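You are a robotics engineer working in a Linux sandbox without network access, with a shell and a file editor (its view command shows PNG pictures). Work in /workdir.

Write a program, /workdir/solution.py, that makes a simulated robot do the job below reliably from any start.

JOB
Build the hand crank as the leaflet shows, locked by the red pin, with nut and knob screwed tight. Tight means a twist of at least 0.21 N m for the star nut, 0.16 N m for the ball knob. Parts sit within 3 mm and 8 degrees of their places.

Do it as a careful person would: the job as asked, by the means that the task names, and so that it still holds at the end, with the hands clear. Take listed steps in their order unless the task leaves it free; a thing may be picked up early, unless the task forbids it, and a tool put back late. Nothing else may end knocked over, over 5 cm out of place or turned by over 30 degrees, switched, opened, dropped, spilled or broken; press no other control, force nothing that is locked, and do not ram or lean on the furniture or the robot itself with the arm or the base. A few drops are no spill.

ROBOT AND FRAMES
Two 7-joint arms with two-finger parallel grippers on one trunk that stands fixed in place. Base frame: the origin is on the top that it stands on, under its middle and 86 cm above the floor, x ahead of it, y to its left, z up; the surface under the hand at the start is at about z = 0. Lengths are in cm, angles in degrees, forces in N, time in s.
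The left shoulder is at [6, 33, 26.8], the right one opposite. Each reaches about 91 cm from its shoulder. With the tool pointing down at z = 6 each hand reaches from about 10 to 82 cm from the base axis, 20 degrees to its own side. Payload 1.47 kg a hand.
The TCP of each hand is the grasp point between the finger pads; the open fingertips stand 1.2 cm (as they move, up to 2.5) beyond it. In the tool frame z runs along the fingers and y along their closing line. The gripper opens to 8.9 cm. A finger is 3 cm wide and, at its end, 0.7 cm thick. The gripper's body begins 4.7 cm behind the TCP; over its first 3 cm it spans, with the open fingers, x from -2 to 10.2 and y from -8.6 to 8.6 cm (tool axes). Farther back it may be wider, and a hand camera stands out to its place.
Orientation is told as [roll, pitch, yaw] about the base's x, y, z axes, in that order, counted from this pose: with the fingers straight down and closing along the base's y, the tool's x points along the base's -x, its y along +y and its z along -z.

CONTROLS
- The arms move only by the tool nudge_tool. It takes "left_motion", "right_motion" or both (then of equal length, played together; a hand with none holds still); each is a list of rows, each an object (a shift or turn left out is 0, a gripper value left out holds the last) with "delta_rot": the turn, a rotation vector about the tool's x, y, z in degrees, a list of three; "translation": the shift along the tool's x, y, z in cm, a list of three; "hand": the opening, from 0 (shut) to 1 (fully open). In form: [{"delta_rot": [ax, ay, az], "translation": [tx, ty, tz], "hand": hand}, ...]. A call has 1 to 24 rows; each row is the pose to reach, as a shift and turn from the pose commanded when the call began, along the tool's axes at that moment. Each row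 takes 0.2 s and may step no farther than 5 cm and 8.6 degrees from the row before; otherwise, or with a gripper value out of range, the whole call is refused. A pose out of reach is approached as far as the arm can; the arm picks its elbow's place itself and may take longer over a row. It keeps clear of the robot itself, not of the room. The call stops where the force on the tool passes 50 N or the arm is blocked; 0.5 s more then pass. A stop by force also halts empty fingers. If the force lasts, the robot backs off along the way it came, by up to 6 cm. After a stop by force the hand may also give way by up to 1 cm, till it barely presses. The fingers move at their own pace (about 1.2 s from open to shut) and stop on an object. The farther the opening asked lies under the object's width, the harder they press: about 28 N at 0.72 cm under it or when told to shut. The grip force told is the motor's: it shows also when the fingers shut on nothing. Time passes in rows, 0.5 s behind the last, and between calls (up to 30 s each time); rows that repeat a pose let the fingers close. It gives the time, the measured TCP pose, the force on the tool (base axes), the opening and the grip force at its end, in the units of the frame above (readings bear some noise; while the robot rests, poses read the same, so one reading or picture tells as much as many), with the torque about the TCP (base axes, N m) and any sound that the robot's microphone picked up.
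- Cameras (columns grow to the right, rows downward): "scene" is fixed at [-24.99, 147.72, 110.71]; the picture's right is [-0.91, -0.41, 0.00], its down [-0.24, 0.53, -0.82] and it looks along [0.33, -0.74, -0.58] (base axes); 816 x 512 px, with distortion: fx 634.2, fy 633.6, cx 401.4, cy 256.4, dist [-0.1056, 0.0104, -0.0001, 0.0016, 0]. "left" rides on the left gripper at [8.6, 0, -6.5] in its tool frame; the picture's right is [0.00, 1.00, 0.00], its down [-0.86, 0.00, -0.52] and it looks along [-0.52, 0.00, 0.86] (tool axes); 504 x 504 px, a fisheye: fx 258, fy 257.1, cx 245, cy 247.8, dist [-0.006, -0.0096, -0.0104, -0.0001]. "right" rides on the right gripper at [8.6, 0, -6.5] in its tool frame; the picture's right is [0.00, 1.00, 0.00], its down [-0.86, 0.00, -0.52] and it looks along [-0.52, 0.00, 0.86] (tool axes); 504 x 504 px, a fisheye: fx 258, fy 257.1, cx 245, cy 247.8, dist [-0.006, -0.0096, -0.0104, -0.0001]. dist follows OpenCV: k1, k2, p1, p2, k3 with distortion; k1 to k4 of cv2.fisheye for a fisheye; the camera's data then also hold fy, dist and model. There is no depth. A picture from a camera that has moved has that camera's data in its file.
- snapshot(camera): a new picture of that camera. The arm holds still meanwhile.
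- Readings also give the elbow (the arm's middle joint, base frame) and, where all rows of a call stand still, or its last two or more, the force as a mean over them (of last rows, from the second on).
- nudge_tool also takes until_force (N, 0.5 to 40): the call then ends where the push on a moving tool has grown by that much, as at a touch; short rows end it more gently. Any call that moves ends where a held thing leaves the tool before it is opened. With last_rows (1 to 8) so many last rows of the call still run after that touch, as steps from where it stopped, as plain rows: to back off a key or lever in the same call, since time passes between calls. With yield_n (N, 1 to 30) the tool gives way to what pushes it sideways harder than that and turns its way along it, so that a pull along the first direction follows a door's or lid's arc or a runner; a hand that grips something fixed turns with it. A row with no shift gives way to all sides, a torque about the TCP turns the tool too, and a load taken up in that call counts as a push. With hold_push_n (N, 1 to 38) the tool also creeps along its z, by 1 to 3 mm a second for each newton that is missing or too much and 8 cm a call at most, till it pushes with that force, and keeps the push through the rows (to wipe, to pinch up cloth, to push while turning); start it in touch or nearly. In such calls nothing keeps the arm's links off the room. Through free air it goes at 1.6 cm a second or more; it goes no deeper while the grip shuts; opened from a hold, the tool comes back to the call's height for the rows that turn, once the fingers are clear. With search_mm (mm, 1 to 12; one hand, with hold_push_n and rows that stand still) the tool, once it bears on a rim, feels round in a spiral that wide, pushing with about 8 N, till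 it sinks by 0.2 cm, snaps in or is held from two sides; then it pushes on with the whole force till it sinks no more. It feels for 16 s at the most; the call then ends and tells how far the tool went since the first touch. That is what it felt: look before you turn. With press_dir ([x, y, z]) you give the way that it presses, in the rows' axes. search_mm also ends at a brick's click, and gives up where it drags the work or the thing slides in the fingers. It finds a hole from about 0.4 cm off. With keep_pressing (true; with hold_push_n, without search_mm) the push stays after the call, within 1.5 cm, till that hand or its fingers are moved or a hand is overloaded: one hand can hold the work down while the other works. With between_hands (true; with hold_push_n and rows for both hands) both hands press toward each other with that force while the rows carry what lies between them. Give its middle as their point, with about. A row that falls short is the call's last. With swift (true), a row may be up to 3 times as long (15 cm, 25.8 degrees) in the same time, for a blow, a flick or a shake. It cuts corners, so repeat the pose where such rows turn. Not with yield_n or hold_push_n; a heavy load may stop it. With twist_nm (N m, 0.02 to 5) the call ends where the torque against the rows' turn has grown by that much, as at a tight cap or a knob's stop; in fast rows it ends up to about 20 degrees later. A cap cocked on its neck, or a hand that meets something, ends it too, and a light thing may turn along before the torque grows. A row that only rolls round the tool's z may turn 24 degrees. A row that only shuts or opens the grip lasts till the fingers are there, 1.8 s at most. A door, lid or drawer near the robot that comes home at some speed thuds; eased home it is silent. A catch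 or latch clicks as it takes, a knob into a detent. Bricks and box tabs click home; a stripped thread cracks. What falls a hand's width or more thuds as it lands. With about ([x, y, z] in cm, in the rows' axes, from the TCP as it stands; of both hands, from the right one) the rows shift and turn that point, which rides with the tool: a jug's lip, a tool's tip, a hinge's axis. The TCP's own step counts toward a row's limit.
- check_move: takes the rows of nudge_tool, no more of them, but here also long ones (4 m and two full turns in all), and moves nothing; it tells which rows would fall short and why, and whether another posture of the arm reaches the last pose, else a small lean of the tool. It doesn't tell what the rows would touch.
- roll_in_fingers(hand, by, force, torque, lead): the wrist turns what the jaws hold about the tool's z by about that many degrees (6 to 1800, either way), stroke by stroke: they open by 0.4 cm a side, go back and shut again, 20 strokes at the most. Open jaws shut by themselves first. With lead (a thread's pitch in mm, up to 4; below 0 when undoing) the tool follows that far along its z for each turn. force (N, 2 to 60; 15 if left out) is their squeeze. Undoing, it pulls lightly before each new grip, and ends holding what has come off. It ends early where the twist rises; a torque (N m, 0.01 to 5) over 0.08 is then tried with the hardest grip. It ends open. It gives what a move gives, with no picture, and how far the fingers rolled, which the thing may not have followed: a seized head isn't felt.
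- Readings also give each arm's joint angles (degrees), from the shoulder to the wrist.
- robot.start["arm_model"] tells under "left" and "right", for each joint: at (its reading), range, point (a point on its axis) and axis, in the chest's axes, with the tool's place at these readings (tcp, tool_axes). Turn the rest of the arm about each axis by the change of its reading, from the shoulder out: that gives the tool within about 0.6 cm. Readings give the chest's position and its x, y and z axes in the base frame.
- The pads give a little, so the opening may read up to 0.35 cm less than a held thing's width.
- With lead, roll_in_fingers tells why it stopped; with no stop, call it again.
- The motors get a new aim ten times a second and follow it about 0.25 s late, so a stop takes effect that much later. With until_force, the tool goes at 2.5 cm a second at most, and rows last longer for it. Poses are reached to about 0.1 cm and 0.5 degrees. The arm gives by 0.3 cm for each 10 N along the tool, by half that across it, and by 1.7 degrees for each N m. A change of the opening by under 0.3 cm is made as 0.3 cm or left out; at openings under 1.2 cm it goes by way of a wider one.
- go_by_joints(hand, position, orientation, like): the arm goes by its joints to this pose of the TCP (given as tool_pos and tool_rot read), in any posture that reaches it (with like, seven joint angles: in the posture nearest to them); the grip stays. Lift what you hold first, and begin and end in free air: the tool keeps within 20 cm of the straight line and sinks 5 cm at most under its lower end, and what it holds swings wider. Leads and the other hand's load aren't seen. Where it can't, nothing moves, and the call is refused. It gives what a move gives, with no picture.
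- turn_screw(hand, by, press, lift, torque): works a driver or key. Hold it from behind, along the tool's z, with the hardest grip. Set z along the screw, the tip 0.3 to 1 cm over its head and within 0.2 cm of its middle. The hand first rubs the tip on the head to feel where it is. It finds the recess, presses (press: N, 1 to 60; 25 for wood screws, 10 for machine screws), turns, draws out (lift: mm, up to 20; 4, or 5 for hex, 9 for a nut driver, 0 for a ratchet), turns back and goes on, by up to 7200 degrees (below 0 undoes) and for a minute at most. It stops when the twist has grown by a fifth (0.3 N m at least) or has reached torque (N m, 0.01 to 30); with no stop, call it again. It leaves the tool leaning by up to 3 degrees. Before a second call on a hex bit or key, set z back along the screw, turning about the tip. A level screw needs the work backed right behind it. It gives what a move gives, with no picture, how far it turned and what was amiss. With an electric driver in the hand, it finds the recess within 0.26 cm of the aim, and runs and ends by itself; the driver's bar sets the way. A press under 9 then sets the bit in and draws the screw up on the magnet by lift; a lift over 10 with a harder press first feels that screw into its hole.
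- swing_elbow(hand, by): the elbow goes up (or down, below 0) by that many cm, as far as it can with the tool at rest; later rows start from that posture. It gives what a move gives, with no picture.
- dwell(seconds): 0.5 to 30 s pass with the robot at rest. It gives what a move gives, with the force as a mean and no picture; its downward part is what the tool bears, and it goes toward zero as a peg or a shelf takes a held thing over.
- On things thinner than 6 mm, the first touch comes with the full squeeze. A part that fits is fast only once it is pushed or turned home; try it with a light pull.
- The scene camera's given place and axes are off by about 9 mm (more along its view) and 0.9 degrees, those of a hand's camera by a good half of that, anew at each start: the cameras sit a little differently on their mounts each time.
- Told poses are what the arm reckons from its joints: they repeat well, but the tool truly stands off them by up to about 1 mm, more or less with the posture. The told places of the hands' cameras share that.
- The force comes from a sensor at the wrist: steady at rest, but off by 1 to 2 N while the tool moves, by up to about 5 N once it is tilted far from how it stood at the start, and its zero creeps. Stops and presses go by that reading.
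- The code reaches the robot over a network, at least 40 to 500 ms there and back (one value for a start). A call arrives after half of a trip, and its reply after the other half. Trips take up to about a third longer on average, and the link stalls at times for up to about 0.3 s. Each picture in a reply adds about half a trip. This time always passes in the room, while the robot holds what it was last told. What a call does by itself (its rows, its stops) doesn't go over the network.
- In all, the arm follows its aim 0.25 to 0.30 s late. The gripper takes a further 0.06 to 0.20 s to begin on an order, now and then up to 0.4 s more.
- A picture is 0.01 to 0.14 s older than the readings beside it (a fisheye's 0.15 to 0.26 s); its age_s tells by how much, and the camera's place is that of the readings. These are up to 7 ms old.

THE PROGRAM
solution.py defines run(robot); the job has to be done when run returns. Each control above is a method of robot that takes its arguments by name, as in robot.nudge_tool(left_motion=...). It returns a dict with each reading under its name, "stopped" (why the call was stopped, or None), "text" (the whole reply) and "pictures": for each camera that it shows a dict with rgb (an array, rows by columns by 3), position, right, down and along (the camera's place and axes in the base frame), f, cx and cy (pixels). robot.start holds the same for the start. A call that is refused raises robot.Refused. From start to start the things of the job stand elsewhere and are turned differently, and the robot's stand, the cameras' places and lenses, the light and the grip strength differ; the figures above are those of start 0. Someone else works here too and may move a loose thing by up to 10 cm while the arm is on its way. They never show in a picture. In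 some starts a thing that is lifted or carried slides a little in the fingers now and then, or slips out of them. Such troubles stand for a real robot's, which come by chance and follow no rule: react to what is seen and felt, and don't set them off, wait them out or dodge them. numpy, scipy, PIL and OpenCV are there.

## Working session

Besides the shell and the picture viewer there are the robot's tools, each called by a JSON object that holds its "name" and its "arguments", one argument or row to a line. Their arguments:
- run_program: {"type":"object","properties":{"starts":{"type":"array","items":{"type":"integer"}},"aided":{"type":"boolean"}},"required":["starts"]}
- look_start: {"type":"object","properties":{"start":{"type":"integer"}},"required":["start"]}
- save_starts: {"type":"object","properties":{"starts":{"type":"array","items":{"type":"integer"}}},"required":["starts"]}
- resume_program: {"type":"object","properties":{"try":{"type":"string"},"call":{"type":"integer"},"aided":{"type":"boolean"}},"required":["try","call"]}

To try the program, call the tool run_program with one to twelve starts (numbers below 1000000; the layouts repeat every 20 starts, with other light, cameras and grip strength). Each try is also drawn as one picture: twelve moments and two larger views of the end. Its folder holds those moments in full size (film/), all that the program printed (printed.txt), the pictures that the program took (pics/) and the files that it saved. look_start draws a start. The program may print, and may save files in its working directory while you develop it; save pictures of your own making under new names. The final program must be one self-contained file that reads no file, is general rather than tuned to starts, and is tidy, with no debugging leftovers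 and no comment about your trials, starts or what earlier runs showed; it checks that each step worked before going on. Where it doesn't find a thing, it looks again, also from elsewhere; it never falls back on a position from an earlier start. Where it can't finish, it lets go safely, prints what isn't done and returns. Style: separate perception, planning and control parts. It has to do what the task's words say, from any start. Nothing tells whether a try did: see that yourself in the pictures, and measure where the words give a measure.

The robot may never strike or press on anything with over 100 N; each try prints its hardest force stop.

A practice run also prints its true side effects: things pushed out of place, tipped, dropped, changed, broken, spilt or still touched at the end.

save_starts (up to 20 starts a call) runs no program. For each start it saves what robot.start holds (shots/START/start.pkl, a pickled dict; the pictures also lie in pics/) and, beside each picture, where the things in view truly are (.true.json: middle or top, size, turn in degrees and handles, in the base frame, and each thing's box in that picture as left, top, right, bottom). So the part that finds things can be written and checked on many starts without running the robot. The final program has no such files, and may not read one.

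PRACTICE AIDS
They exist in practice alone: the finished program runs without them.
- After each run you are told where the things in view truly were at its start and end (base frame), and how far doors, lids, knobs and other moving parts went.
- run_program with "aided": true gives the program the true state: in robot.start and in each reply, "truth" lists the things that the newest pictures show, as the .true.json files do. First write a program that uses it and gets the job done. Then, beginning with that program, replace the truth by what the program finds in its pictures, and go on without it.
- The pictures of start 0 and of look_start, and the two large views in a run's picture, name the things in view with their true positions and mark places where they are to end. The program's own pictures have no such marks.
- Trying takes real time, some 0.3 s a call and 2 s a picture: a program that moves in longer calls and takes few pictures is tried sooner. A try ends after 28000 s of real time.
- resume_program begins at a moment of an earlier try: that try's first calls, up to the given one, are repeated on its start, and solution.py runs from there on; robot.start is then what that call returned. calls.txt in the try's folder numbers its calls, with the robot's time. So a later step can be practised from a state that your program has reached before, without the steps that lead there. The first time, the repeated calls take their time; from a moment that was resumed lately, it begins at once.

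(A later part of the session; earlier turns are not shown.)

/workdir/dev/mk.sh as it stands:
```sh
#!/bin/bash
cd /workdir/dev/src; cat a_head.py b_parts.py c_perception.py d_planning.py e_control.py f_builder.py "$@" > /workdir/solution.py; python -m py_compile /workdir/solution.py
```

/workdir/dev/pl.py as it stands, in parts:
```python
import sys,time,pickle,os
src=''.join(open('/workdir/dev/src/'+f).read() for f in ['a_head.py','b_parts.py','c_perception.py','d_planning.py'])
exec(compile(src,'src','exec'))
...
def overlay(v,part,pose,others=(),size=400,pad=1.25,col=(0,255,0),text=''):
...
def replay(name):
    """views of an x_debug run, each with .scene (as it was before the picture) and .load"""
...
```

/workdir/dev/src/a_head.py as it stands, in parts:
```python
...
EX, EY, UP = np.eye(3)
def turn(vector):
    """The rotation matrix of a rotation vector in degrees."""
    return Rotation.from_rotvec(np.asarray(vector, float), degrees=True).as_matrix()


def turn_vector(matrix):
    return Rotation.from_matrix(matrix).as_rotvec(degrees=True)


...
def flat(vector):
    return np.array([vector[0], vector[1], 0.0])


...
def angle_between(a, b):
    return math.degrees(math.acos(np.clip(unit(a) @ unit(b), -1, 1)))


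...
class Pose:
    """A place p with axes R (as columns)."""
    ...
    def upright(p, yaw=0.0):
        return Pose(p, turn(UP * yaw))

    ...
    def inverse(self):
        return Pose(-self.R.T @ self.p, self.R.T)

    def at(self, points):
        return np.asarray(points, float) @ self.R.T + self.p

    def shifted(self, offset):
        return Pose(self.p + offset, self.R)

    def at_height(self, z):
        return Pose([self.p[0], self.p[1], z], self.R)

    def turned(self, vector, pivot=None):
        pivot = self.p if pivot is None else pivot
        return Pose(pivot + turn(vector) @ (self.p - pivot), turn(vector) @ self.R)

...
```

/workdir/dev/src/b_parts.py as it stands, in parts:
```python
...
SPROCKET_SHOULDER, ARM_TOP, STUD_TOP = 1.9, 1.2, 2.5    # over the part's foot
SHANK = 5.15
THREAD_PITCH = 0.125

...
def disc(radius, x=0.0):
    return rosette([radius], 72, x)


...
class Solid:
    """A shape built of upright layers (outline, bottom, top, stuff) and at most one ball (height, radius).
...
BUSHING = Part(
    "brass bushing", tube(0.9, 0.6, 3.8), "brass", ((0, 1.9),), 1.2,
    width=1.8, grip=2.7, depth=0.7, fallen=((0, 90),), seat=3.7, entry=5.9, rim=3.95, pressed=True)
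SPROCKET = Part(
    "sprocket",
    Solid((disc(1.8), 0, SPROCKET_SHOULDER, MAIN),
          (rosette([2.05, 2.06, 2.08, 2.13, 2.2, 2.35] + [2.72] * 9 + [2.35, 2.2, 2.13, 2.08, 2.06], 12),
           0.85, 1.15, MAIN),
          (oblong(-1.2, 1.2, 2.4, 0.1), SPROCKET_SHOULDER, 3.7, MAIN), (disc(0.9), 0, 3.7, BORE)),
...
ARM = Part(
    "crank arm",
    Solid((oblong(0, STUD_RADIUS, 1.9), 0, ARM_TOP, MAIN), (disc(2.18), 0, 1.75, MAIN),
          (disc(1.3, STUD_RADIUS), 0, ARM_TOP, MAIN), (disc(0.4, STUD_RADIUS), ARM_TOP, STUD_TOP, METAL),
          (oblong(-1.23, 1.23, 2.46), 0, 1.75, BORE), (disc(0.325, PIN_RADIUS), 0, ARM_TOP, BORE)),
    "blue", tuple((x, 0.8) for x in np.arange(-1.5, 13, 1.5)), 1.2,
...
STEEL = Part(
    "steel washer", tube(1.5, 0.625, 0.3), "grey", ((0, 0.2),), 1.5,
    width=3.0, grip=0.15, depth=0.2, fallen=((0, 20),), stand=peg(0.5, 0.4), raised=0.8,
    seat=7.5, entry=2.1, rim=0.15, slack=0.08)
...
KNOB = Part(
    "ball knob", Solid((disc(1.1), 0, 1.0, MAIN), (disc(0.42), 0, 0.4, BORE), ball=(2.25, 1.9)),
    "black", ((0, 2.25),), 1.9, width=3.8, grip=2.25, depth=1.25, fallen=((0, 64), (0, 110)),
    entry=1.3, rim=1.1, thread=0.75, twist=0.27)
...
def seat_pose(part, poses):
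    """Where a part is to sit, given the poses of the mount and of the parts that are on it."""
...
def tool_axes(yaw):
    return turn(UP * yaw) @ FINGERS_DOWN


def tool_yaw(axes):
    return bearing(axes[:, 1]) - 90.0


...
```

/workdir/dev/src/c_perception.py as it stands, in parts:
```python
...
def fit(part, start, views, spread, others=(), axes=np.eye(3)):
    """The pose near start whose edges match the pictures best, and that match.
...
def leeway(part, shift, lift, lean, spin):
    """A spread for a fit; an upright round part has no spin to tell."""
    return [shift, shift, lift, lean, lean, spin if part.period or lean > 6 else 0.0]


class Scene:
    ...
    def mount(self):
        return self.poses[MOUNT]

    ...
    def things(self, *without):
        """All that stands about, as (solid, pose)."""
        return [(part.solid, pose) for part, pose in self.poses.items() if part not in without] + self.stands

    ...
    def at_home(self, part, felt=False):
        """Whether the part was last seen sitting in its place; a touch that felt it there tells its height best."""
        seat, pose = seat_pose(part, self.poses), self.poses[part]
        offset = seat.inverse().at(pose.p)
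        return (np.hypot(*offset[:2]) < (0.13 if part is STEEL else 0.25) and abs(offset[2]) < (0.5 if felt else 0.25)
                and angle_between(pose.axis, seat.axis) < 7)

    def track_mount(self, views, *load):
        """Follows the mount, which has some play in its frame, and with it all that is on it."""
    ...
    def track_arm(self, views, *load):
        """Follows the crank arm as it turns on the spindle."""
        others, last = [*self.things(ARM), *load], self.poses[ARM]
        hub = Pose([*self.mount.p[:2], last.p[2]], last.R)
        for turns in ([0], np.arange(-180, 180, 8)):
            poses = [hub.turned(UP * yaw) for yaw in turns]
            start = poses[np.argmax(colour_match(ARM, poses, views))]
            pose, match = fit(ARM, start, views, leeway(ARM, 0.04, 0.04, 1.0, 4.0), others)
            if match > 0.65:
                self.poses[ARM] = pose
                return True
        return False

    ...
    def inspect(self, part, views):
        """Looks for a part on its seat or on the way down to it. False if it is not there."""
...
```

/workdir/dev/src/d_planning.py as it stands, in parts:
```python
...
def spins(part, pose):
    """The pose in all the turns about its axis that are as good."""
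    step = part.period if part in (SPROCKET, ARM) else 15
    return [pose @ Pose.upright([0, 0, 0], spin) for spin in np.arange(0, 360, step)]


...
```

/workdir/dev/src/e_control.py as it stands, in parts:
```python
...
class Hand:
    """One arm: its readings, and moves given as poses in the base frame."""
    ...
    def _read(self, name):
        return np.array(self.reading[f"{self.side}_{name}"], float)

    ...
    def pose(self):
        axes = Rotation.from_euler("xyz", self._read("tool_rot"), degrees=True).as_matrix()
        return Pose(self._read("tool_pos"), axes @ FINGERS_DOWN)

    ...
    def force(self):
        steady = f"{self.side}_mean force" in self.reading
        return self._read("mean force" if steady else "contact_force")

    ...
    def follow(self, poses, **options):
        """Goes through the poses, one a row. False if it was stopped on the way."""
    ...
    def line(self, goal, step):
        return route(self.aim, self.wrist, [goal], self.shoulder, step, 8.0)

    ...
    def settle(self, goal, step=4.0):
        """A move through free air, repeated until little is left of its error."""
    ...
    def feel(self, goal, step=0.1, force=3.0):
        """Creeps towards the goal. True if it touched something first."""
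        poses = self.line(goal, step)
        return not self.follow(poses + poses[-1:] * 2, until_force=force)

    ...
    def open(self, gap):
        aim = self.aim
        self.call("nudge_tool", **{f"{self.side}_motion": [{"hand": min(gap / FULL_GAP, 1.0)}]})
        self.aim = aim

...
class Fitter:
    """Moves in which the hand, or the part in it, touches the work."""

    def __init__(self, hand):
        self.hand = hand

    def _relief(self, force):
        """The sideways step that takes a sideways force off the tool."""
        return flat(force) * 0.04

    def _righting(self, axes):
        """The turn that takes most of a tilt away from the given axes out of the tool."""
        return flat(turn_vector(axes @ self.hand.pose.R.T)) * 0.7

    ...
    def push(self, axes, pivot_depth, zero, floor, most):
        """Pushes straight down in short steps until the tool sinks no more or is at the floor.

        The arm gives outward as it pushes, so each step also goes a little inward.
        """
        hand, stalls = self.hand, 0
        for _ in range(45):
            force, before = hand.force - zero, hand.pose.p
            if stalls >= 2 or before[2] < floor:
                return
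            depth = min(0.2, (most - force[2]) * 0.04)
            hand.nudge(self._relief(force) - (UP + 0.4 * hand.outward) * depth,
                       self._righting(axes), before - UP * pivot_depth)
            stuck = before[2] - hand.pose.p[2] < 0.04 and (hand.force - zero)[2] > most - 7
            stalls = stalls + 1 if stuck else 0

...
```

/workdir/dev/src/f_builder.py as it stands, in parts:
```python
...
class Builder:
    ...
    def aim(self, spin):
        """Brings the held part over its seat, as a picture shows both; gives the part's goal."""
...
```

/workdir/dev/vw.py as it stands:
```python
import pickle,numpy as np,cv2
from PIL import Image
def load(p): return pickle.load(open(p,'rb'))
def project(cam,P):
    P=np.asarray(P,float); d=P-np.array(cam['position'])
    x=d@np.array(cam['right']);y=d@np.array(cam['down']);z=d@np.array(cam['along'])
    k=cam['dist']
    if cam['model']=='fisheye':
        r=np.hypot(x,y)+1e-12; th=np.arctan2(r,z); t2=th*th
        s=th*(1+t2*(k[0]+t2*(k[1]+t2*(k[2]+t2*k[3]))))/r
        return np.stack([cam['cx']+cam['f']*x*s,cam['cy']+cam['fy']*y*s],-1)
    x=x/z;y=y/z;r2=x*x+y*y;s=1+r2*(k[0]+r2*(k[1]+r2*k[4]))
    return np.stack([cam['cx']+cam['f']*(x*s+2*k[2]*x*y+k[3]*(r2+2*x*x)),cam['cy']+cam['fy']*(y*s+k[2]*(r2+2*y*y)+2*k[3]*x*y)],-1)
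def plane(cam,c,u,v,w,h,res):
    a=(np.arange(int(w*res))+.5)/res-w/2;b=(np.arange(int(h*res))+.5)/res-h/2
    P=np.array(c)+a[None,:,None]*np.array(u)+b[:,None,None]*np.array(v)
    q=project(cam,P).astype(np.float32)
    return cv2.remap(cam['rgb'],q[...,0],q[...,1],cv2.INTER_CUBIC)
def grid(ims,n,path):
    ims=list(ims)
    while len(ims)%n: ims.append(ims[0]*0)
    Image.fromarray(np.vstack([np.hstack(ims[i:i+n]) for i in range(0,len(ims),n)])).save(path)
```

{"name": "resume_program", "arguments": {
  "try": "031_start2",
  "call": 175,
  "aided": true
}}

```text
start 2: the program ran to its end; ended at 322 s after 38 calls; force stops 0; side effects: crank sprocket is still touched; picture: runs/036_start2/film.png
truly, at the start (base frame, cm): bronze thrust washer middle [26.8, 48.0, 4.3], turned -90.0 degrees; brass bushing middle [30.3, 55.5, 5.2], turned -90.0 degrees; chain sprocket middle [38.3, 49.0, 5.1], turned -90.0 degrees; crank arm middle [41.8, 12.2, 4.5], turned -90.0 degrees; steel top washer middle [25.8, 40.0, 4.2], turned -90.0 degrees; lock pin middle [31.3, 6.5, 6.9], turned -90.0 degrees; star nut middle [26.3, 22.0, 4.1], turned -90.0 degrees; ball knob middle [28.3, 14.0, 5.3], turned -90.0 degrees; plywood sample middle [30.0, 71.0, 0.6], turned 90.0 degrees; nail middle [56.0, -15.0, 8.1], slid to 0.0 (shut 0.0, open 3.6); burred steel strip middle [41.0, -15.0, 0.3], turned 86.0 degrees; bright steel slide plate middle [29.0, 91.0, 0.4], turned 90.0 degrees; crank mount middle [36.3, 31.0, 8.1], turned -90.0 degrees; crank parts board middle [34.3, 31.0, 4.3], turned -90.0 degrees
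truly, at the end (base frame, cm): bronze thrust washer middle [36.4, 36.0, 6.8], turned -90.0 degrees; brass bushing middle [36.3, 36.0, 8.9], turned -90.0 degrees; chain sprocket middle [36.3, 36.0, 8.8], turned -78.0 degrees; crank arm middle [41.8, 12.2, 4.5], turned -90.0 degrees; steel top washer middle [25.8, 40.0, 4.2], turned -90.0 degrees; star nut middle [26.3, 22.0, 4.1], turned -90.0 degrees; ball knob middle [28.3, 14.0, 5.3], turned -90.0 degrees; crank mount middle [36.3, 31.0, 8.1], turned -90.0 degrees; crank parts board middle [34.3, 31.0, 4.3], turned -90.0 degrees; crank leaflet middle [58.0, 28.0, 13.0], turned -90.0 degrees; corded drill middle [39.1, -40.1, 3.1], turned -180.0 degrees; drill trigger middle [37.1, -38.4, 2.3], slid to -0.0 (shut 0.0, open 0.8); drill chuck middle [50.6, -33.5, 3.1], turned to 0.0 degrees (shut 0.0, open 360.0); burred steel strip middle [41.0, -15.0, 0.3], turned 86.0 degrees; nail middle [56.0, -15.0, 8.1], slid to 0.0 (shut 0.0, open 3.6); wing nut middle [58.4, 42.1, 38.1], turned 102.0 degrees
truly, parts that move: nail slides from 0 (shut) to 36 (open) mm: 0 at the start, 0 to 0 on the way, 0 at the end; drill trigger slides from 0 (shut) to 8 (open) mm: -0 at the start, -0 to -0 on the way, -0 at the end; bottom right sixteen-drawer parts cabinet drawer slides from 0 (shut) to 125 (open) mm: 0 at the start, 0 to 0 on the way, 0 at the end; drill chuck turns from 0 (shut) to 360 (open) degrees: 0 at the start, 0 to 0 on the way, 0 at the end
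[('brass bus', [36.3, 35.9, 8.9], -90.0, 0), ('chain spr', [36.4, 35.9, 12.2], -78.0, 1)]
push [36.37 36.07 14.94] [-0.13  1.25 10.17] 2.41 
push [36.32 36.08 14.7 ] [-0.01  1.52 19.3 ] 2.41 
push [36.26 36.08 11.58] [-0.16 -0.45 28.76] 2.41 
[('brass bus', [36.3, 36.0, 8.9], -90.0, 0), ('chain spr', [36.3, 36.0, 8.8], -78.0, 0)]
```

```bash
cd /workdir/dev/src; cat > x_exp.py <<'EOF'


np.set_printoptions(precision=2, suppress=True, linewidth=170)
def mkhand(robot):
    robot.start.setdefault('arm_model', {'left': {'point': [[6, 33, 0]]}})
    return Hand(robot, 'left')
def run(robot):
    h = mkhand(robot); f = Fitter(h); R = h.pose.R.copy(); R0 = tool_axes(tool_yaw(R))
    def say(t): print(t, h.pose.p, h.force, h.gap, h.reading['stopped'] or ''); return h.pose.p[2] < 12.9
    for most in (36, 44, 47, 47):
        f.push(R0, 3.0, np.zeros(3), 11.0, most)
        if say('push'): return
    s = h.aim
    for r in (0.1, 0.2, 0.3):
        h.follow([s.shifted(turn(UP * 45 * k) @ EX * r) for k in range(17)] + [s] * 2)
        if say('circle'): return
EOF
../mk.sh x_exp.py
```

```text
(no output)
```

{"name": "resume_program", "arguments": {
  "try": "031_start2",
  "call": 209
}}

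```text
start 2: the program ran to its end; ended at 341 s after 22 calls; force stops 2, the hardest at 52 N; side effects: crank sprocket is still touched; picture: runs/037_start2/film.png
truly, at the start (base frame, cm): bronze thrust washer middle [26.8, 48.0, 4.3], turned -90.0 degrees; brass bushing middle [30.3, 55.5, 5.2], turned -90.0 degrees; chain sprocket middle [38.3, 49.0, 5.1], turned -90.0 degrees; crank arm middle [41.8, 12.2, 4.5], turned -90.0 degrees; steel top washer middle [25.8, 40.0, 4.2], turned -90.0 degrees; lock pin middle [31.3, 6.5, 6.9], turned -90.0 degrees; star nut middle [26.3, 22.0, 4.1], turned -90.0 degrees; ball knob middle [28.3, 14.0, 5.3], turned -90.0 degrees; plywood sample middle [30.0, 71.0, 0.6], turned 90.0 degrees; nail middle [56.0, -15.0, 8.1], slid to 0.0 (shut 0.0, open 3.6); burred steel strip middle [41.0, -15.0, 0.3], turned 86.0 degrees; bright steel slide plate middle [29.0, 91.0, 0.4], turned 90.0 degrees; crank mount middle [36.3, 31.0, 8.1], turned -90.0 degrees; crank parts board middle [34.3, 31.0, 4.3], turned -90.0 degrees
truly, at the end (base frame, cm): bronze thrust washer middle [36.2, 36.0, 6.8], turned -90.0 degrees; brass bushing middle [36.2, 36.0, 8.9], turned -90.0 degrees; chain sprocket middle [36.2, 36.0, 10.7], turned -90.0 degrees; crank arm middle [41.8, 12.2, 4.5], turned -90.0 degrees; steel top washer middle [25.8, 40.0, 4.2], turned -90.0 degrees; lock pin middle [31.3, 6.5, 6.9], turned -90.0 degrees; star nut middle [26.3, 22.0, 4.1], turned -90.0 degrees; ball knob middle [28.3, 14.0, 5.3], turned -90.0 degrees; crank mount middle [36.3, 31.0, 8.1], turned -89.0 degrees; crank parts board middle [34.3, 31.0, 4.3], turned -90.0 degrees; crank leaflet middle [58.0, 28.0, 13.0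], turned -90.0 degrees; corded drill middle [39.1, -40.1, 3.1], turned -180.0 degrees; drill trigger middle [37.1, -38.4, 2.3], slid to -0.0 (shut 0.0, open 0.8); drill chuck middle [50.6, -33.5, 3.1], turned to 0.0 degrees (shut 0.0, open 360.0); wing nut middle [58.4, 42.1, 38.1], turned 102.0 degrees; burred steel strip middle [41.0, -15.0, 0.3], turned 86.0 degrees
truly, parts that move: nail slides from 0 (shut) to 36 (open) mm: 0 at the start, 0 to 0 on the way, 0 at the end; drill trigger slides from 0 (shut) to 8 (open) mm: -0 at the start, -0 to -0 on the way, -0 at the end; drill chuck turns from 0 (shut) to 360 (open) degrees: 0 at the start, 0 to 0 on the way, 0 at the end
push [36.1  36.15 13.26] [-0.37  0.24 33.37] 2.41 
push [36.11 36.11 13.26] [ 0.24  2.68 40.87] 2.41 
push [36.1  36.13 13.26] [-0.12 -1.11 46.85] 2.41 
push [36.11 36.16 13.26] [ 0.16 -0.7  46.46] 2.41 
circle [36.11 36.16 13.26] [-0.2 -0.3 46.9] 2.41 
circle [36.11 36.15 13.26] [-0.4  0.  46.7] 2.41 
circle [36.14 36.12 13.26] [ 0.  -0.1  1.1] 2.41 stopped in row 2 (left hand): the force on the tool passed its limit at 51 N (the readings are from after the stop); the commanded pose is now the measured one
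```

```bash
cd /workdir/runs; cat ../dev/rl.py; for r in 027_start7 028_start0 028_start2 028_start3 028_start9 029_start7 030_start9 031_start9; do echo == $r; cat $r/dbg.txt $r/printed.txt 2>/dev/null | grep -a "home 11\|push.* 1[1-4]\.[0-9]* *\]" | head -9 | cut -c1-110; python - <<EOF
import pickle
try:
    L=pickle.load(open('$r/log.pkl','rb'))
    last=None
    for l in L:
        t={x['name'][:5]:(x['centre'][2],x['yaw']) for x in l['truth'] if x['name'][:5] in('brass','chain')}
        if len(t)==2 and t['chain'][0]>8 and t['chain'][0]<11 and t!=last: print(t); last=t; break
except Exception as e: print(e)
EOF
done
```

```text
import pickle,glob,numpy as np
from PIL import Image
def run(d):
    L=pickle.load(open(d+'/log.pkl','rb'))
    P=sorted(glob.glob(d+'/pics/*_left.png'),key=lambda p:int(p.split('/')[-1].split('_')[0]))[1:]
    for l,p in zip(L,P):
        l['cam']['rgb']=np.array(Image.open(p).convert('RGB')); l['path']=p
    return L
== 027_start7
   pushed [31.26 26.03 13.68] [ 0.1   0.55 24.7 ] home 11.39
   pushed [31.25 26.09 13.36] [-0.52 -1.6  24.21] home 11.39
   pushed [31.19 26.03 11.38] [-0.09 -1.75 25.42] home 11.39
{'brass': (8.9, -90.0), 'chain': (8.2, -90.0)}
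== 028_start0
   pushed [36.3  35.96 14.47] [-1.19 -0.5  25.56] home 11.39
   pushed [36.26 35.98 14.06] [ 0.4  -0.25 23.26] home 11.39
   pushed [36.18 35.98 13.5 ] [ 0.84  0.75 23.45] home 11.39
   pushed [36.17 35.96 12.98] [-1.05  0.08 25.22] home 11.39
   pushed [36.17 36.02 12.49] [-2.53 -1.25 24.47] home 11.39
   pushed [36.15 35.96 11.66] [ 0.86  0.62 24.62] home 11.39
   pushed [36.23 35.98 11.43] [-0.58  0.72 25.51] home 11.39
{'brass': (8.9, -90.0), 'chain': (8.1, -90.0)}
== 028_start2
   pushed [36.25 35.96 10.66] [ 0.72 -1.8  18.46] home 11.5
   pushed [36.19 35.95 13.26] [-1.87 -0.81 26.78] home 11.39
   pushed [36.16 35.96 11.37] [-0.72 -3.41 27.12] home 11.39
{'brass': (8.9, -92.0), 'chain': (8.1, -90.0)}
== 028_start3
   pushed [36.18 26.1  13.28] [-0.56 -1.26 25.41] home 11.39
   pushed [36.25 26.1  13.28] [ 1.12 -0.55 24.48] home 11.39
   pushed [36.21 26.13 13.27] [-0.4  -1.06 26.14] home 11.39
   pushed [36.23 26.11 13.29] [-0.25 -0.47 26.04] home 11.39
   pushed [36.16 26.1  11.41] [ 0.76  1.09 23.09] home 11.39
   pushed [36.12 26.13 10.82] [-0.05 -2.19 22.07] home 11.47
{'brass': (8.9, -90.0), 'chain': (8.1, -90.0)}
== 028_start9
   pushed [31.34 30.78 14.76] [-0.82  0.57 24.36] home 11.39
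   pushed [31.36 30.82 14.6 ] [ 0.6  -1.57 25.26] home 11.39
   pushed [31.2  30.84 13.73] [ 0.38  0.49 24.25] home 11.39
   pushed [31.19 30.91 13.31] [-0.56  0.73 22.91] home 11.39
   pushed [31.15 30.93 11.42] [ 1.44 -2.2  24.96] home 11.39
   pushed [31.11 31.88 13.4 ] [-0.11 -2.62 22.97] home 13.08
   pushed [31.12 31.95 13.41] [-0.13  0.52 26.23] home 13.08
   pushed [31.12 32.02 13.38] [ 1.65 -0.92 25.62] home 13.08
   pushed [31.16 32.06 13.39] [-0.12  0.67 26.5 ] home 13.08
{'brass': (8.9, -90.0), 'chain': (8.1, -90.0)}
== 029_start7
[Errno 2] No such file or directory: '029_start7/log.pkl'
== 030_start9
 282 push [31.32 30.85 13.35] [-0.34  1.56 25.73] home 11.42 
 289 push [31.37 30.88 13.32] [-1.3  -0.39 27.57] home 11.42 
 297 push [31.35 30.86 13.31] [ 0.85 -0.06 28.42] home 11.42 
 304 push [31.36 30.86 13.31] [-0.82  0.28 33.2 ] home 11.42 
 323 push [31.21 30.87 11.41] [-1.98  0.57 37.48] home 11.42 
 404 push [31.2  30.97 11.37] [ 0.95  1.2  21.05] home 11.42 
{'brass': (8.9, -91.0), 'chain': (8.8, -90.0)}
== 031_start9
 308 push [31.32 30.95 14.35] [-0.7  -1.08 25.93] home 11.42 
 315 push [31.31 30.92 14.01] [-0.26  1.38 24.74] home 11.42 
 323 push [31.3  30.92 13.67] [ 0.75 -1.01 26.92] home 11.42 
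 332 push [31.24 31.   13.31] [-1.2   0.48 32.24] home 11.42 
 351 push [31.19 31.01 11.42] [ 0.14  0.17 34.88] home 11.42 
```

```bash
cd /workdir/dev/src; cat > x_exp.py <<'EOF'


np.set_printoptions(precision=2, suppress=True, linewidth=170)
def mkhand(robot):
    robot.start.setdefault('arm_model', {'left': {'point': [[6, 33, 0]]}})
    return Hand(robot, 'left')
def run(robot):
    h = mkhand(robot); f = Fitter(h); R = h.pose.R.copy(); R0 = tool_axes(tool_yaw(R))
    def say(t): print(t, h.pose.p, h.force, h._read('wrist_torque')[:2], flat(turn_vector(h.pose.R @ R0.T))[:2].round(1), h.reading['stopped'] or ''); return h.pose.p[2] < 12.9
    f.push(R0, 3.0, np.zeros(3), 11.0, 36)
    s = h.aim
    for r, a in ((0.3, 0), (0.0, 3), (0.35, 4)):
      for k in range(4):
        d = turn(UP * (90 * k + (45 if r and a else 0))) @ EX
        g = s.turned(np.cross(UP, d) * a, h.pose.p - UP * 3).shifted(-d * r if a else d * r)
        h.follow(h.line(g, .2) + [g] * 4)
        if say('r%.1f a%d k%d' % (r, a, k)): return
        h.follow(h.line(s, .2) + [s] * 2)
        if h.pose.p[2] < 12.9: say('back'); return
EOF
../mk.sh x_exp.py
```

```text
(no output)
```

{"name": "resume_program", "arguments": {
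  "try": "031_start2",
  "call": 209
}}

```text
start 2: the program ran to its end; ended at 343 s after 26 calls; force stops 0; side effects: crank sprocket is still touched; picture: runs/038_start2/film.png
truly, at the start (base frame, cm): bronze thrust washer middle [26.8, 48.0, 4.3], turned -90.0 degrees; brass bushing middle [30.3, 55.5, 5.2], turned -90.0 degrees; chain sprocket middle [38.3, 49.0, 5.1], turned -90.0 degrees; crank arm middle [41.8, 12.2, 4.5], turned -90.0 degrees; steel top washer middle [25.8, 40.0, 4.2], turned -90.0 degrees; lock pin middle [31.3, 6.5, 6.9], turned -90.0 degrees; star nut middle [26.3, 22.0, 4.1], turned -90.0 degrees; ball knob middle [28.3, 14.0, 5.3], turned -90.0 degrees; plywood sample middle [30.0, 71.0, 0.6], turned 90.0 degrees; nail middle [56.0, -15.0, 8.1], slid to 0.0 (shut 0.0, open 3.6); burred steel strip middle [41.0, -15.0, 0.3], turned 86.0 degrees; bright steel slide plate middle [29.0, 91.0, 0.4], turned 90.0 degrees; crank mount middle [36.3, 31.0, 8.1], turned -90.0 degrees; crank parts board middle [34.3, 31.0, 4.3], turned -90.0 degrees
truly, at the end (base frame, cm): bronze thrust washer middle [36.2, 36.0, 6.8], turned -90.0 degrees; brass bushing middle [36.2, 36.0, 8.9], turned -90.0 degrees; chain sprocket middle [36.2, 36.1, 10.7], turned -90.0 degrees; crank arm middle [41.8, 12.2, 4.5], turned -90.0 degrees; steel top washer middle [25.8, 40.0, 4.2], turned -90.0 degrees; lock pin middle [31.3, 6.5, 6.9], turned -90.0 degrees; star nut middle [26.3, 22.0, 4.1], turned -90.0 degrees; ball knob middle [28.3, 14.0, 5.3], turned -90.0 degrees; crank mount middle [36.3, 31.0, 8.1], turned -89.0 degrees; crank parts board middle [34.3, 31.0, 4.3], turned -90.0 degrees; crank leaflet middle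 [58.0, 28.0, 13.0], turned -90.0 degrees; corded drill middle [39.1, -40.1, 3.1], turned -180.0 degrees; drill trigger middle [37.1, -38.4, 2.3], slid to -0.0 (shut 0.0, open 0.8); drill chuck middle [50.6, -33.5, 3.1], turned to 0.0 degrees (shut 0.0, open 360.0); wing nut middle [58.4, 42.1, 38.1], turned 102.0 degrees; burred steel strip middle [41.0, -15.0, 0.3], turned 86.0 degrees
truly, parts that move: nail slides from 0 (shut) to 36 (open) mm: 0 at the start, 0 to 0 on the way, 0 at the end; drill trigger slides from 0 (shut) to 8 (open) mm: -0 at the start, -0 to -0 on the way, -0 at the end; drill chuck turns from 0 (shut) to 360 (open) degrees: 0 at the start, 0 to 0 on the way, 0 at the end
r0.3 a0 k0 [36.19 36.11 13.29] [-7.88 -1.37 39.61] [-0.25  0.11] [-0.   0.6] 
r0.3 a0 k1 [36.13 36.15 13.24] [-0.37 -7.31 33.82] [-0.43 -0.1 ] [-0.4 -0. ] 
r0.3 a0 k2 [36.09 36.14 13.25] [ 8.86  0.18 28.8 ] [-0.36 -0.18] [-0.2 -0.2] 
r0.3 a0 k3 [36.13 36.09 13.26] [ 0.4   6.03 34.97] [-0.13 -0.02] [0.3 0.2] 
r0.0 a3 k0 [36.31 36.14 13.25] [-1.64 -2.05 35.98] [-0.33 -0.4 ] [-0.2  2.5] 
r0.0 a3 k1 [36.1  36.26 13.19] [-0.12 -1.8  33.32] [-0.18 -0.12] [-2.8  0.1] 
r0.0 a3 k2 [36.   36.13 13.24] [ 0.53 -0.79 34.55] [-0.42  0.15] [-0.4 -2.4] 
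r0.0 a3 k3 [36.11 36.01 13.28] [-0.73  1.1  36.85] [-0.72  0.06] [2.  0.2] 
r0.3 a4 k0 [36.23 36.24 13.23] [ 4.14  3.89 32.56] [ 0.19 -0.56] [-1.8  2. ] 
r0.3 a4 k1 [36.01 36.22 13.2 ] [-3.77  4.73 34.84] [-0.13  0.23] [-2.4 -2.2] 
r0.3 a4 k2 [36.06 36.03 13.27] [-6.14 -5.49 39.25] [-0.81  0.4 ] [ 1.8 -1.4] 
r0.3 a4 k3 [36.27 36.02 13.31] [ 2.34 -4.9  33.76] [-0.65 -0.72] [2.2 1.6]
```

```bash
cd /workdir/dev/src; cat > x_exp.py <<'EOF'


np.set_printoptions(precision=2, suppress=True, linewidth=170)
def mkhand(robot):
    robot.start.setdefault('arm_model', {'left': {'point': [[6, 33, 0]]}})
    return Hand(robot, 'left')
YAW = 16.5
def run(robot):
    h = mkhand(robot); f = Fitter(h)
    def truth():
        r = robot.snapshot(camera='left')
        print([(t['name'][:9], t['centre'], t['yaw'], t['tilt']) for t in r.get('truth', []) if t['name'][:5] in ('brass', 'chain')])
    R0 = tool_axes(-90 + YAW)
    h.settle(Pose([36.2, 36.1, 18.0], R0))
    for k in range(3):
        h.feel(h.aim.at_height(11.0), 0.12)
        if h.pose.p[2] < 15.1: break
        h.follow([h.aim] * 2, hold_push_n=4, search_mm=3)
    old = h.nudge; rec = []
    def nudge(*a, **k):
        r = old(*a, **k); rec.append('%.2f:%d' % (h.pose.p[2], h.force[2])); return r
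    h.nudge = nudge
    f.push(R0, 3.0, np.zeros(3), 12.3, 42)
    print(*rec)
    truth()
EOF
../mk.sh x_exp.py
```

```text
(no output)
```

{"name": "resume_program", "arguments": {
  "try": "031_start2",
  "call": 175,
  "aided": true
}}

```text
start 2: the program ran to its end; ended at 296 s after 29 calls; force stops 0; side effects: crank sprocket is still touched; picture: runs/039_start2/film.png
truly, at the start (base frame, cm): bronze thrust washer middle [26.8, 48.0, 4.3], turned -90.0 degrees; brass bushing middle [30.3, 55.5, 5.2], turned -90.0 degrees; chain sprocket middle [38.3, 49.0, 5.1], turned -90.0 degrees; crank arm middle [41.8, 12.2, 4.5], turned -90.0 degrees; steel top washer middle [25.8, 40.0, 4.2], turned -90.0 degrees; lock pin middle [31.3, 6.5, 6.9], turned -90.0 degrees; star nut middle [26.3, 22.0, 4.1], turned -90.0 degrees; ball knob middle [28.3, 14.0, 5.3], turned -90.0 degrees; plywood sample middle [30.0, 71.0, 0.6], turned 90.0 degrees; nail middle [56.0, -15.0, 8.1], slid to 0.0 (shut 0.0, open 3.6); burred steel strip middle [41.0, -15.0, 0.3], turned 86.0 degrees; bright steel slide plate middle [29.0, 91.0, 0.4], turned 90.0 degrees; crank mount middle [36.3, 31.0, 8.1], turned -90.0 degrees; crank parts board middle [34.3, 31.0, 4.3], turned -90.0 degrees
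truly, at the end (base frame, cm): bronze thrust washer middle [36.3, 36.0, 6.8], turned -89.0 degrees; brass bushing middle [36.3, 36.0, 8.9], turned -89.0 degrees; chain sprocket middle [36.3, 36.0, 9.7], turned -74.0 degrees; crank arm middle [41.8, 12.2, 4.5], turned -90.0 degrees; steel top washer middle [25.8, 40.0, 4.2], turned -90.0 degrees; star nut middle [26.3, 22.0, 4.1], turned -90.0 degrees; ball knob middle [28.3, 14.0, 5.3], turned -90.0 degrees; crank mount middle [36.3, 31.0, 8.1], turned -90.0 degrees; crank parts board middle [34.3, 31.0, 4.3], turned -90.0 degrees; crank leaflet middle [58.0, 28.0, 13.0], turned -90.0 degrees; corded drill middle [39.1, -40.1, 3.1], turned -180.0 degrees; drill trigger middle [37.1, -38.4, 2.3], slid to -0.0 (shut 0.0, open 0.8); drill chuck middle [50.6, -33.5, 3.1], turned to 0.0 degrees (shut 0.0, open 360.0); burred steel strip middle [41.0, -15.0, 0.3], turned 86.0 degrees; nail middle [56.0, -15.0, 8.1], slid to 0.0 (shut 0.0, open 3.6); wing nut middle [58.4, 42.1, 38.1], turned 102.0 degrees
truly, parts that move: nail slides from 0 (shut) to 36 (open) mm: 0 at the start, 0 to 0 on the way, 0 at the end; drill trigger slides from 0 (shut) to 8 (open) mm: -0 at the start, -0 to -0 on the way, -0 at the end; bottom right sixteen-drawer parts cabinet drawer slides from 0 (shut) to 125 (open) mm: 0 at the start, 0 to 0 on the way, 0 at the end; drill chuck turns from 0 (shut) to 360 (open) degrees: 0 at the start, 0 to 0 on the way, 0 at the end
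14.95:2 14.94:6 14.93:10 14.92:13 14.76:14 14.68:16 14.67:21 14.62:21 14.44:22 14.28:24 14.26:28 14.21:29 13.78:23 13.54:22 13.28:22 13.02:22 12.76:22 12.61:22 12.49:22 12.24:22
[('brass bus', [36.3, 36.0, 8.9], -89.0, 0), ('chain spr', [36.3, 36.0, 9.7], -74.0, 0)]
```

```bash
cd /workdir/dev/src; sed -i 's/^YAW = .*/YAW = 45/' x_exp.py; ../mk.sh x_exp.py
```

```text
(no output)
```

{"name": "resume_program", "arguments": {
  "try": "031_start2",
  "call": 175,
  "aided": true
}}

```text
start 2: the program ran to its end; ended at 289 s after 23 calls; force stops 0; side effects: crank sprocket is still touched; picture: runs/040_start2/film.png
truly, at the start (base frame, cm): bronze thrust washer middle [26.8, 48.0, 4.3], turned -90.0 degrees; brass bushing middle [30.3, 55.5, 5.2], turned -90.0 degrees; chain sprocket middle [38.3, 49.0, 5.1], turned -90.0 degrees; crank arm middle [41.8, 12.2, 4.5], turned -90.0 degrees; steel top washer middle [25.8, 40.0, 4.2], turned -90.0 degrees; lock pin middle [31.3, 6.5, 6.9], turned -90.0 degrees; star nut middle [26.3, 22.0, 4.1], turned -90.0 degrees; ball knob middle [28.3, 14.0, 5.3], turned -90.0 degrees; plywood sample middle [30.0, 71.0, 0.6], turned 90.0 degrees; nail middle [56.0, -15.0, 8.1], slid to 0.0 (shut 0.0, open 3.6); burred steel strip middle [41.0, -15.0, 0.3], turned 86.0 degrees; bright steel slide plate middle [29.0, 91.0, 0.4], turned 90.0 degrees; crank mount middle [36.3, 31.0, 8.1], turned -90.0 degrees; crank parts board middle [34.3, 31.0, 4.3], turned -90.0 degrees
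truly, at the end (base frame, cm): bronze thrust washer middle [36.2, 35.9, 6.8], turned -90.0 degrees; brass bushing middle [36.3, 35.9, 8.9], turned -90.0 degrees; chain sprocket middle [36.2, 35.9, 11.5], turned -45.0 degrees; crank arm middle [41.8, 12.2, 4.5], turned -90.0 degrees; steel top washer middle [25.8, 40.0, 4.2], turned -90.0 degrees; lock pin middle [31.3, 6.5, 6.9], turned -90.0 degrees; star nut middle [26.3, 22.0, 4.1], turned -90.0 degrees; ball knob middle [28.3, 14.0, 5.3], turned -90.0 degrees; crank mount middle [36.3, 31.0, 8.1], turned -90.0 degrees; crank parts board middle [34.3, 31.0, 4.3], turned -90.0 degrees; crank leaflet middle [58.0, 28.0, 13.0], turned -90.0 degrees; corded drill middle [39.1, -40.1, 3.1], turned -180.0 degrees; drill trigger middle [37.1, -38.4, 2.3], slid to -0.0 (shut 0.0, open 0.8); drill chuck middle [50.6, -33.5, 3.1], turned to 0.0 degrees (shut 0.0, open 360.0); wing nut middle [58.4, 42.1, 38.1], turned 102.0 degrees; burred steel strip middle [41.0, -15.0, 0.3], turned 86.0 degrees
truly, parts that move: nail slides from 0 (shut) to 36 (open) mm: 0 at the start, 0 to 0 on the way, 0 at the end; drill trigger slides from 0 (shut) to 8 (open) mm: -0 at the start, -0 to -0 on the way, -0 at the end; bottom right sixteen-drawer parts cabinet drawer slides from 0 (shut) to 125 (open) mm: 0 at the start, 0 to 0 on the way, 0 at the end; drill chuck turns from 0 (shut) to 360 (open) degrees: 0 at the start, 0 to 0 on the way, 0 at the end
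15.04:2 15.02:6 14.98:8 14.97:13 14.84:14 14.74:14 14.71:20 14.62:21 14.45:21 14.32:22 14.27:27 14.07:28 14.07:30 14.06:33 14.06:38 14.06:39
[('brass bus', [36.3, 35.9, 8.9], -90.0, 0), ('chain spr', [36.2, 35.9, 11.5], -45.0, 1)]
```

```bash
cd /workdir/dev/src; python - <<'EOF'
import re
def sub(f, a, b):
    s = open(f).read(); assert s.count(a) == 1, (f, a, s.count(a)); open(f, 'w').write(s.replace(a, b))
sub('c_perception.py', '''        return (np.hypot(*offset[:2]) < (0.13 if part is STEEL else 0.25) and abs(offset[2]) < (0.5 if felt else 0.25)
                and angle_between(pose.axis, seat.axis) < 7)
''', '''        centred = part is not STEEL or np.hypot(*offset[:2]) < 0.13    # no other part has play on its seat
        return centred and offset[2] < (0.5 if felt else 0.25) and angle_between(pose.axis, seat.axis) < 7
''')
sub('c_perception.py', '''        """Follows the crank arm as it turns on the spindle."""
        others, last = [*self.things(ARM), *load], self.poses[ARM]
        hub = Pose([*self.mount.p[:2], last.p[2]], last.R)
''', '''        """Follows the crank arm as it turns on the spindle, and droops over the edge of the sprocket's hub."""
        others, last = [*self.things(ARM), *load], self.poses[ARM]
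        hub = Pose(self.mount.at(UP * (ARM.seat + SPROCKET_HUB * math.sin(math.radians(last.tilt)))), last.R)
''')
sub('c_perception.py', 'leeway(ARM, 0.04, 0.04, 1.0, 4.0)', 'leeway(ARM, 0.04, 0.0, 1.0, 4.0)')
sub('b_parts.py', 'SHANK = 5.15\n', 'SPROCKET_HUB, SHANK = 1.8, 5.15                         # radius of that hub, length of the pin\'s shank\n')
sub('b_parts.py', 'Solid((disc(1.8), 0, SPROCKET_SHOULDER', 'Solid((disc(SPROCKET_HUB), 0, SPROCKET_SHOULDER')
sub('d_planning.py', '''    step = part.period if part in (SPROCKET, ARM) else 15
    return [pose @ Pose.upright([0, 0, 0], spin) for spin in np.arange(0, 360, step)]
''', '''    first, step = {SPROCKET: (0, 90), ARM: (0, 360), BUSHING: (15, 30)}.get(part, (0, 15))
    return [pose @ Pose.upright([0, 0, 0], spin) for spin in np.arange(first, 360, step)]
''')
sub('e_control.py', '''        hand, stalls = self.hand, 0
        for _ in range(16):
            before = hand.pose.p[2]
            self.push(axes, pivot_depth, zero, home - 0.6, 26.0 + 4 * stalls)
            stalls = 0 if hand.pose.p[2] < before - 0.2 else stalls + 1
            if hand.pose.p[2] < home + 0.2 or stalls > 4:
                break
''', '''        hand, stalls = self.hand, 0
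        for _ in range(16):
            before = hand.pose.p[2]
            self.push(axes, pivot_depth, zero, home - 0.6, self.PUSHES[stalls])
            stalls = 0 if hand.pose.p[2] < before - 0.2 else stalls + 1
            if hand.pose.p[2] < home + 0.2 or stalls == len(self.PUSHES):
                break
''')
sub('e_control.py', '''    """Moves in which the hand, or the part in it, touches the work."""

''', '''    """Moves in which the hand, or the part in it, touches the work."""

    PUSHES = (30, 33, 36, 38, 44)       # the force of each further push on a part that sticks

''')
EOF
cd ..; cat > t9.py <<'EOF'
from pl import *
for name in ['031_start2','031_start9']:
    V=replay(name); s=None; i=0
    groups=[]
    for i,v in enumerate(V):
        if v.tag=='look_from/inspect' and ARM in v.scene.fitted:
            if groups and groups[-1][-1]==i-1 and len(groups[-1])==1: groups[-1].append(i)
            else: groups.append([i])
    arm=None
    for g in groups:
        vs=[V[i] for i in g]; s=vs[0].scene; part=vs[0].part
        if arm is not None: s.poses[ARM]=arm
        s.track_mount(vs); ok=s.track_arm(vs); arm=s.poses[ARM]
        r=s.inspect(part,vs)
        print(name,g,part.name,ok,'arm z %.2f t%.1f y%.1f'%(arm.at([5.8,0,1.25])[2],arm.tilt,arm.yaw),r,r and seat_pose(part,s.poses).inverse().at(s.poses[part].p), r and s.poses[part].p[2].round(2))
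EOF
python t9.py
```

```text
031_start2 [37, 38] steel washer True arm z 9.83 t4.8 y-89.9 True [0.01 0.03 0.  ] 10.8
031_start2 [42, 43] star nut True arm z 9.92 t4.3 y-89.4 True [0.01 0.03 0.03] 11.12
031_start2 [47, 48] red pin True arm z 9.91 t4.6 y-89.4 True [-0.16  0.04  0.03] 4.7
031_start2 [61, 62] ball knob True arm z 9.98 t5.1 y-89.6 True [ 0.05 -0.18 -0.21] 9.38
031_start2 [64, 65] ball knob True arm z 10.03 t5.3 y-89.5 True [ 0.12 -0.17 -0.32] 9.35
031_start2 [67, 68] ball knob True arm z 10.06 t5.5 y-89.4 True [ 0.11 -0.16 -0.34] 9.39
031_start2 [70, 71] ball knob True arm z 10.03 t5.8 y-89.1 True [ 0.1  -0.2  -0.33] 9.35
031_start2 [73, 74] ball knob True arm z 10.05 t5.8 y-88.9 True [ 0.08 -0.22 -0.35] 9.36
031_start2 [76, 77] ball knob True arm z 10.05 t5.9 y-88.5 True [ 0.11 -0.19 -0.35] 9.34
031_start2 [79, 80] ball knob True arm z 10.05 t6.1 y-88.2 True [ 0.04 -0.22 -0.33] 9.37
031_start2 [82, 83] ball knob True arm z 10.04 t6.2 y-88.1 True [ 0.01 -0.19 -0.31] 9.37
031_start2 [85, 86] ball knob True arm z 10.07 t5.8 y-88.0 True [-0.02 -0.22 -0.36] 9.4
031_start9 [40, 41] steel washer True arm z 9.97 t3.0 y-89.6 True [ 0.02 -0.   -0.  ] 10.82
031_start9 [45, 46] star nut True arm z 10.03 t2.3 y-88.9 True [0.03 0.01 0.05] 11.18
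031_start9 [50, 51] red pin True arm z 9.98 t2.6 y-88.9 True [-0.13  0.04  0.03] 4.79
031_start9 [55, 56] ball knob True arm z 9.99 t2.7 y-89.3 True [ 0.08 -0.02 -0.22] 9.4
031_start9 [57, 58] ball knob True arm z 9.99 t2.7 y-89.3 True [ 0.11  0.06 -0.23] 9.39
```

```bash
cd /workdir/dev/src; python - <<'EOF'
def sub(f, a, b):
    s = open(f).read(); assert s.count(a) == 1, (f, a, s.count(a)); open(f, 'w').write(s.replace(a, b))
sub('c_perception.py', '''        hub = Pose(self.mount.at(UP * (ARM.seat + SPROCKET_HUB * math.sin(math.radians(last.tilt)))), last.R)
''', '''        droop = math.asin(-last.R[2, 0])
        hub = Pose(self.mount.at(UP * (ARM.seat + SPROCKET_HUB * abs(droop))),
                   turn(UP * last.yaw) @ turn(EY * math.degrees(droop)))
''')
sub('c_perception.py', 'fit(ARM, start, views, leeway(ARM, 0.04, 0.0, 1.0, 4.0), others)', 'fit(ARM, start, views, [0.04, 0.04, 0, 0, 1.0, 4.0], others, start.R)')
EOF
cd ..; python t9.py; python - <<'EOF'
from pl import *
V=replay('031_start9'); vs=V[55:57]; s=vs[0].scene; s.track_mount(vs); s.track_arm(vs); s.track_arm(vs); s.inspect(KNOB,vs)
ims=[overlay(v,p,s.poses[p],s.things(p),500,pad) for v in vs for p,pad in((ARM,1.0),(KNOB,1.5))]
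grid(ims,2,'/workdir/v/a.png')
EOF
```

```text
031_start2 [37, 38] steel washer True arm z 9.82 t4.5 y-89.8 True [0.01 0.03 0.  ] 10.8
031_start2 [42, 43] star nut True arm z 9.92 t3.6 y-89.4 True [0.02 0.03 0.02] 11.12
031_start2 [47, 48] red pin True arm z 9.90 t3.5 y-89.4 True [-0.15  0.05  0.04] 4.7
031_start2 [61, 62] ball knob True arm z 9.94 t3.2 y-89.7 True [ 0.09  0.05 -0.14] 9.37
031_start2 [64, 65] ball knob True arm z 9.97 t2.8 y-89.6 True [ 0.08  0.01 -0.24] 9.35
031_start2 [67, 68] ball knob True arm z 9.96 t2.7 y-89.5 True [ 0.06  0.01 -0.22] 9.38
031_start2 [70, 71] ball knob True arm z 9.94 t2.9 y-89.2 True [ 0.06  0.03 -0.2 ] 9.34
031_start2 [73, 74] ball knob True arm z 9.97 t2.6 y-88.9 True [ 0.09  0.02 -0.26] 9.35
031_start2 [76, 77] ball knob True arm z 10.01 t2.2 y-88.5 True [ 0.11 -0.01 -0.36] 9.34
031_start2 [79, 80] ball knob True arm z 9.99 t2.1 y-88.2 True [ 0.09 -0.01 -0.33] 9.36
031_start2 [82, 83] ball knob True arm z 9.94 t2.6 y-88.1 True [ 0.05  0.   -0.24] 9.35
031_start2 [85, 86] ball knob True arm z 9.95 t2.5 y-88.1 True [ 0.06 -0.   -0.22] 9.38
031_start9 [40, 41] steel washer True arm z 9.97 t3.0 y-89.6 True [ 0.02 -0.   -0.  ] 10.82
031_start9 [45, 46] star nut True arm z 10.03 t2.4 y-88.9 True [0.03 0.01 0.05] 11.18
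031_start9 [50, 51] red pin True arm z 9.99 t2.6 y-88.9 True [-0.13  0.05  0.03] 4.78
031_start9 [55, 56] ball knob True arm z 9.97 t2.8 y-89.3 True [ 0.12 -0.01 -0.18] 9.4
031_start9 [57, 58] ball knob True arm z 9.97 t2.9 y-89.3 True [ 0.09  0.06 -0.19] 9.38
```

View /workdir/v/a.png

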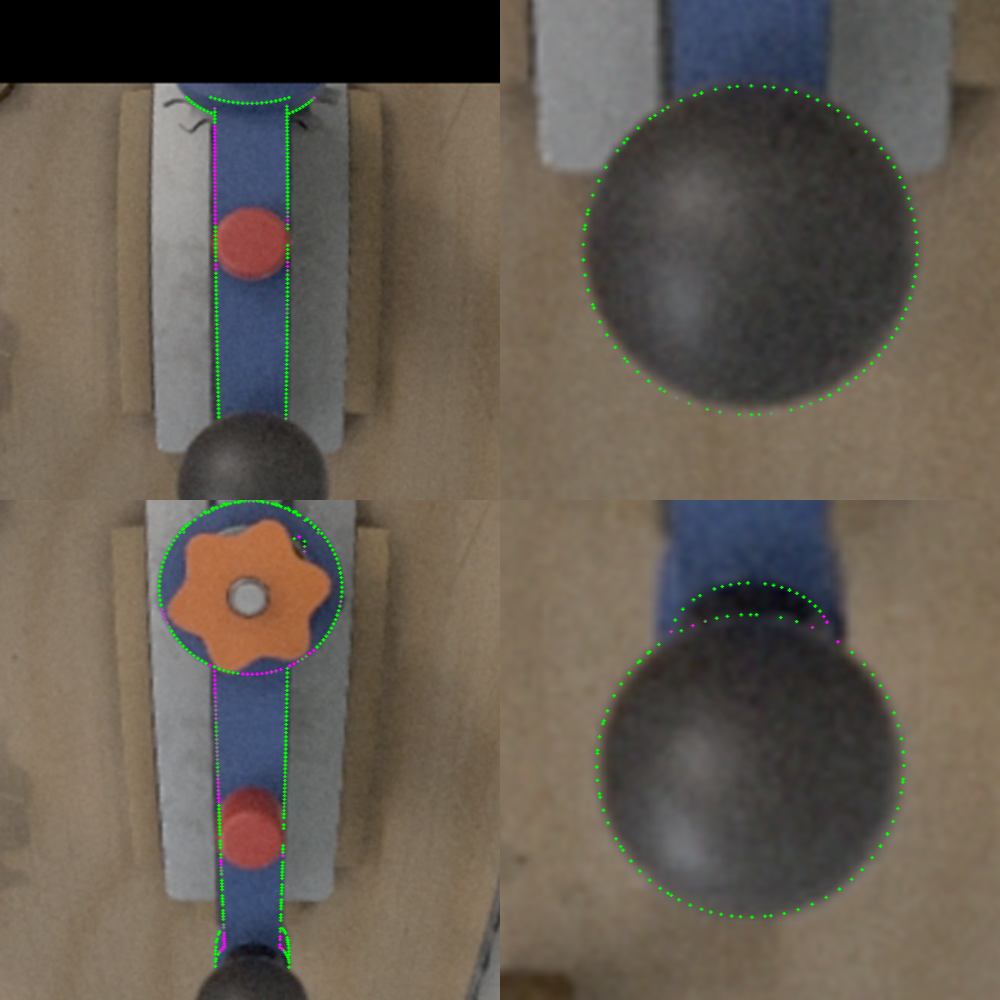

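```bash
cd /workdir/runs; grep -a -i -B3 -A3 "slip\|left the tool" 02[789]*/printed.txt 03[01]*/dbg.txt | cut -c1-220 | head -40
```

```text
028_start2/printed.txt-   board 3.3
028_start2/printed.txt-   bronze washer stop True 0.01 [-0.06  0.02] 3.4
028_start2/printed.txt-   => bronze washer [36.3, 36.0, 6.8] -90.0 0
028_start2/printed.txt:STOP brass bushing the hand was stopped on its way: stopped in row 3 (left hand): the held thing left the tool; the commanded pose is now the measured one 112.3 [30.3 55.5 10.8] 0.0 [0.  0.2 0.1]
028_start2/printed.txt-   gap 0.0 {'name': 'brass bushing', 'centre': [30.4, 55.4, 5.2], 'size': [1.8, 1.8, 3.8], 'yaw': -90.0, 'tilt': 0, 'foot_top_z': [3.3, 7.1]}
028_start2/printed.txt-NOW {'centre': [30.4, 55.4, 5.2], 'yaw': -90.0, 'tilt': 0}
028_start2/printed.txt-   brass bushing stop True 0.39 [-0.01  0.  ] 1.81
--
028_start2/printed.txt-   pushed [36.19 35.95 13.26] [-1.87 -0.81 26.78] home 11.39
028_start2/printed.txt-   pushed [36.16 35.96 11.37] [-0.72 -3.41 27.12] home 11.39
028_start2/printed.txt-   => sprocket [36.3, 35.9, 8.8] -90.0 0
028_start2/printed.txt:STOP crank arm the hand was stopped on its way: stopped in row 4 (left hand): the held thing left the tool; the commanded pose is now the measured one 318.9 [39.2 26.2 16.8] 2.48 [-0.4 -0.6 -0.2]
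028_start2/printed.txt-   gap 0.0 {'name': 'crank arm', 'centre': [40.9, 15.0, 4.5], 'size': [16.0, 4.4, 2.5], 'yaw': -91.0, 'tilt': 0, 'foot_top_z': [3.3, 5.8]}
028_start2/printed.txt-NOW {'centre': [40.9, 15.0, 4.5], 'yaw': -91.0, 'tilt': 0}
028_start2/printed.txt-   touched on the way [41.07 20.78  6.  ] [41.00122396 20.79911663  5.74415569]
```

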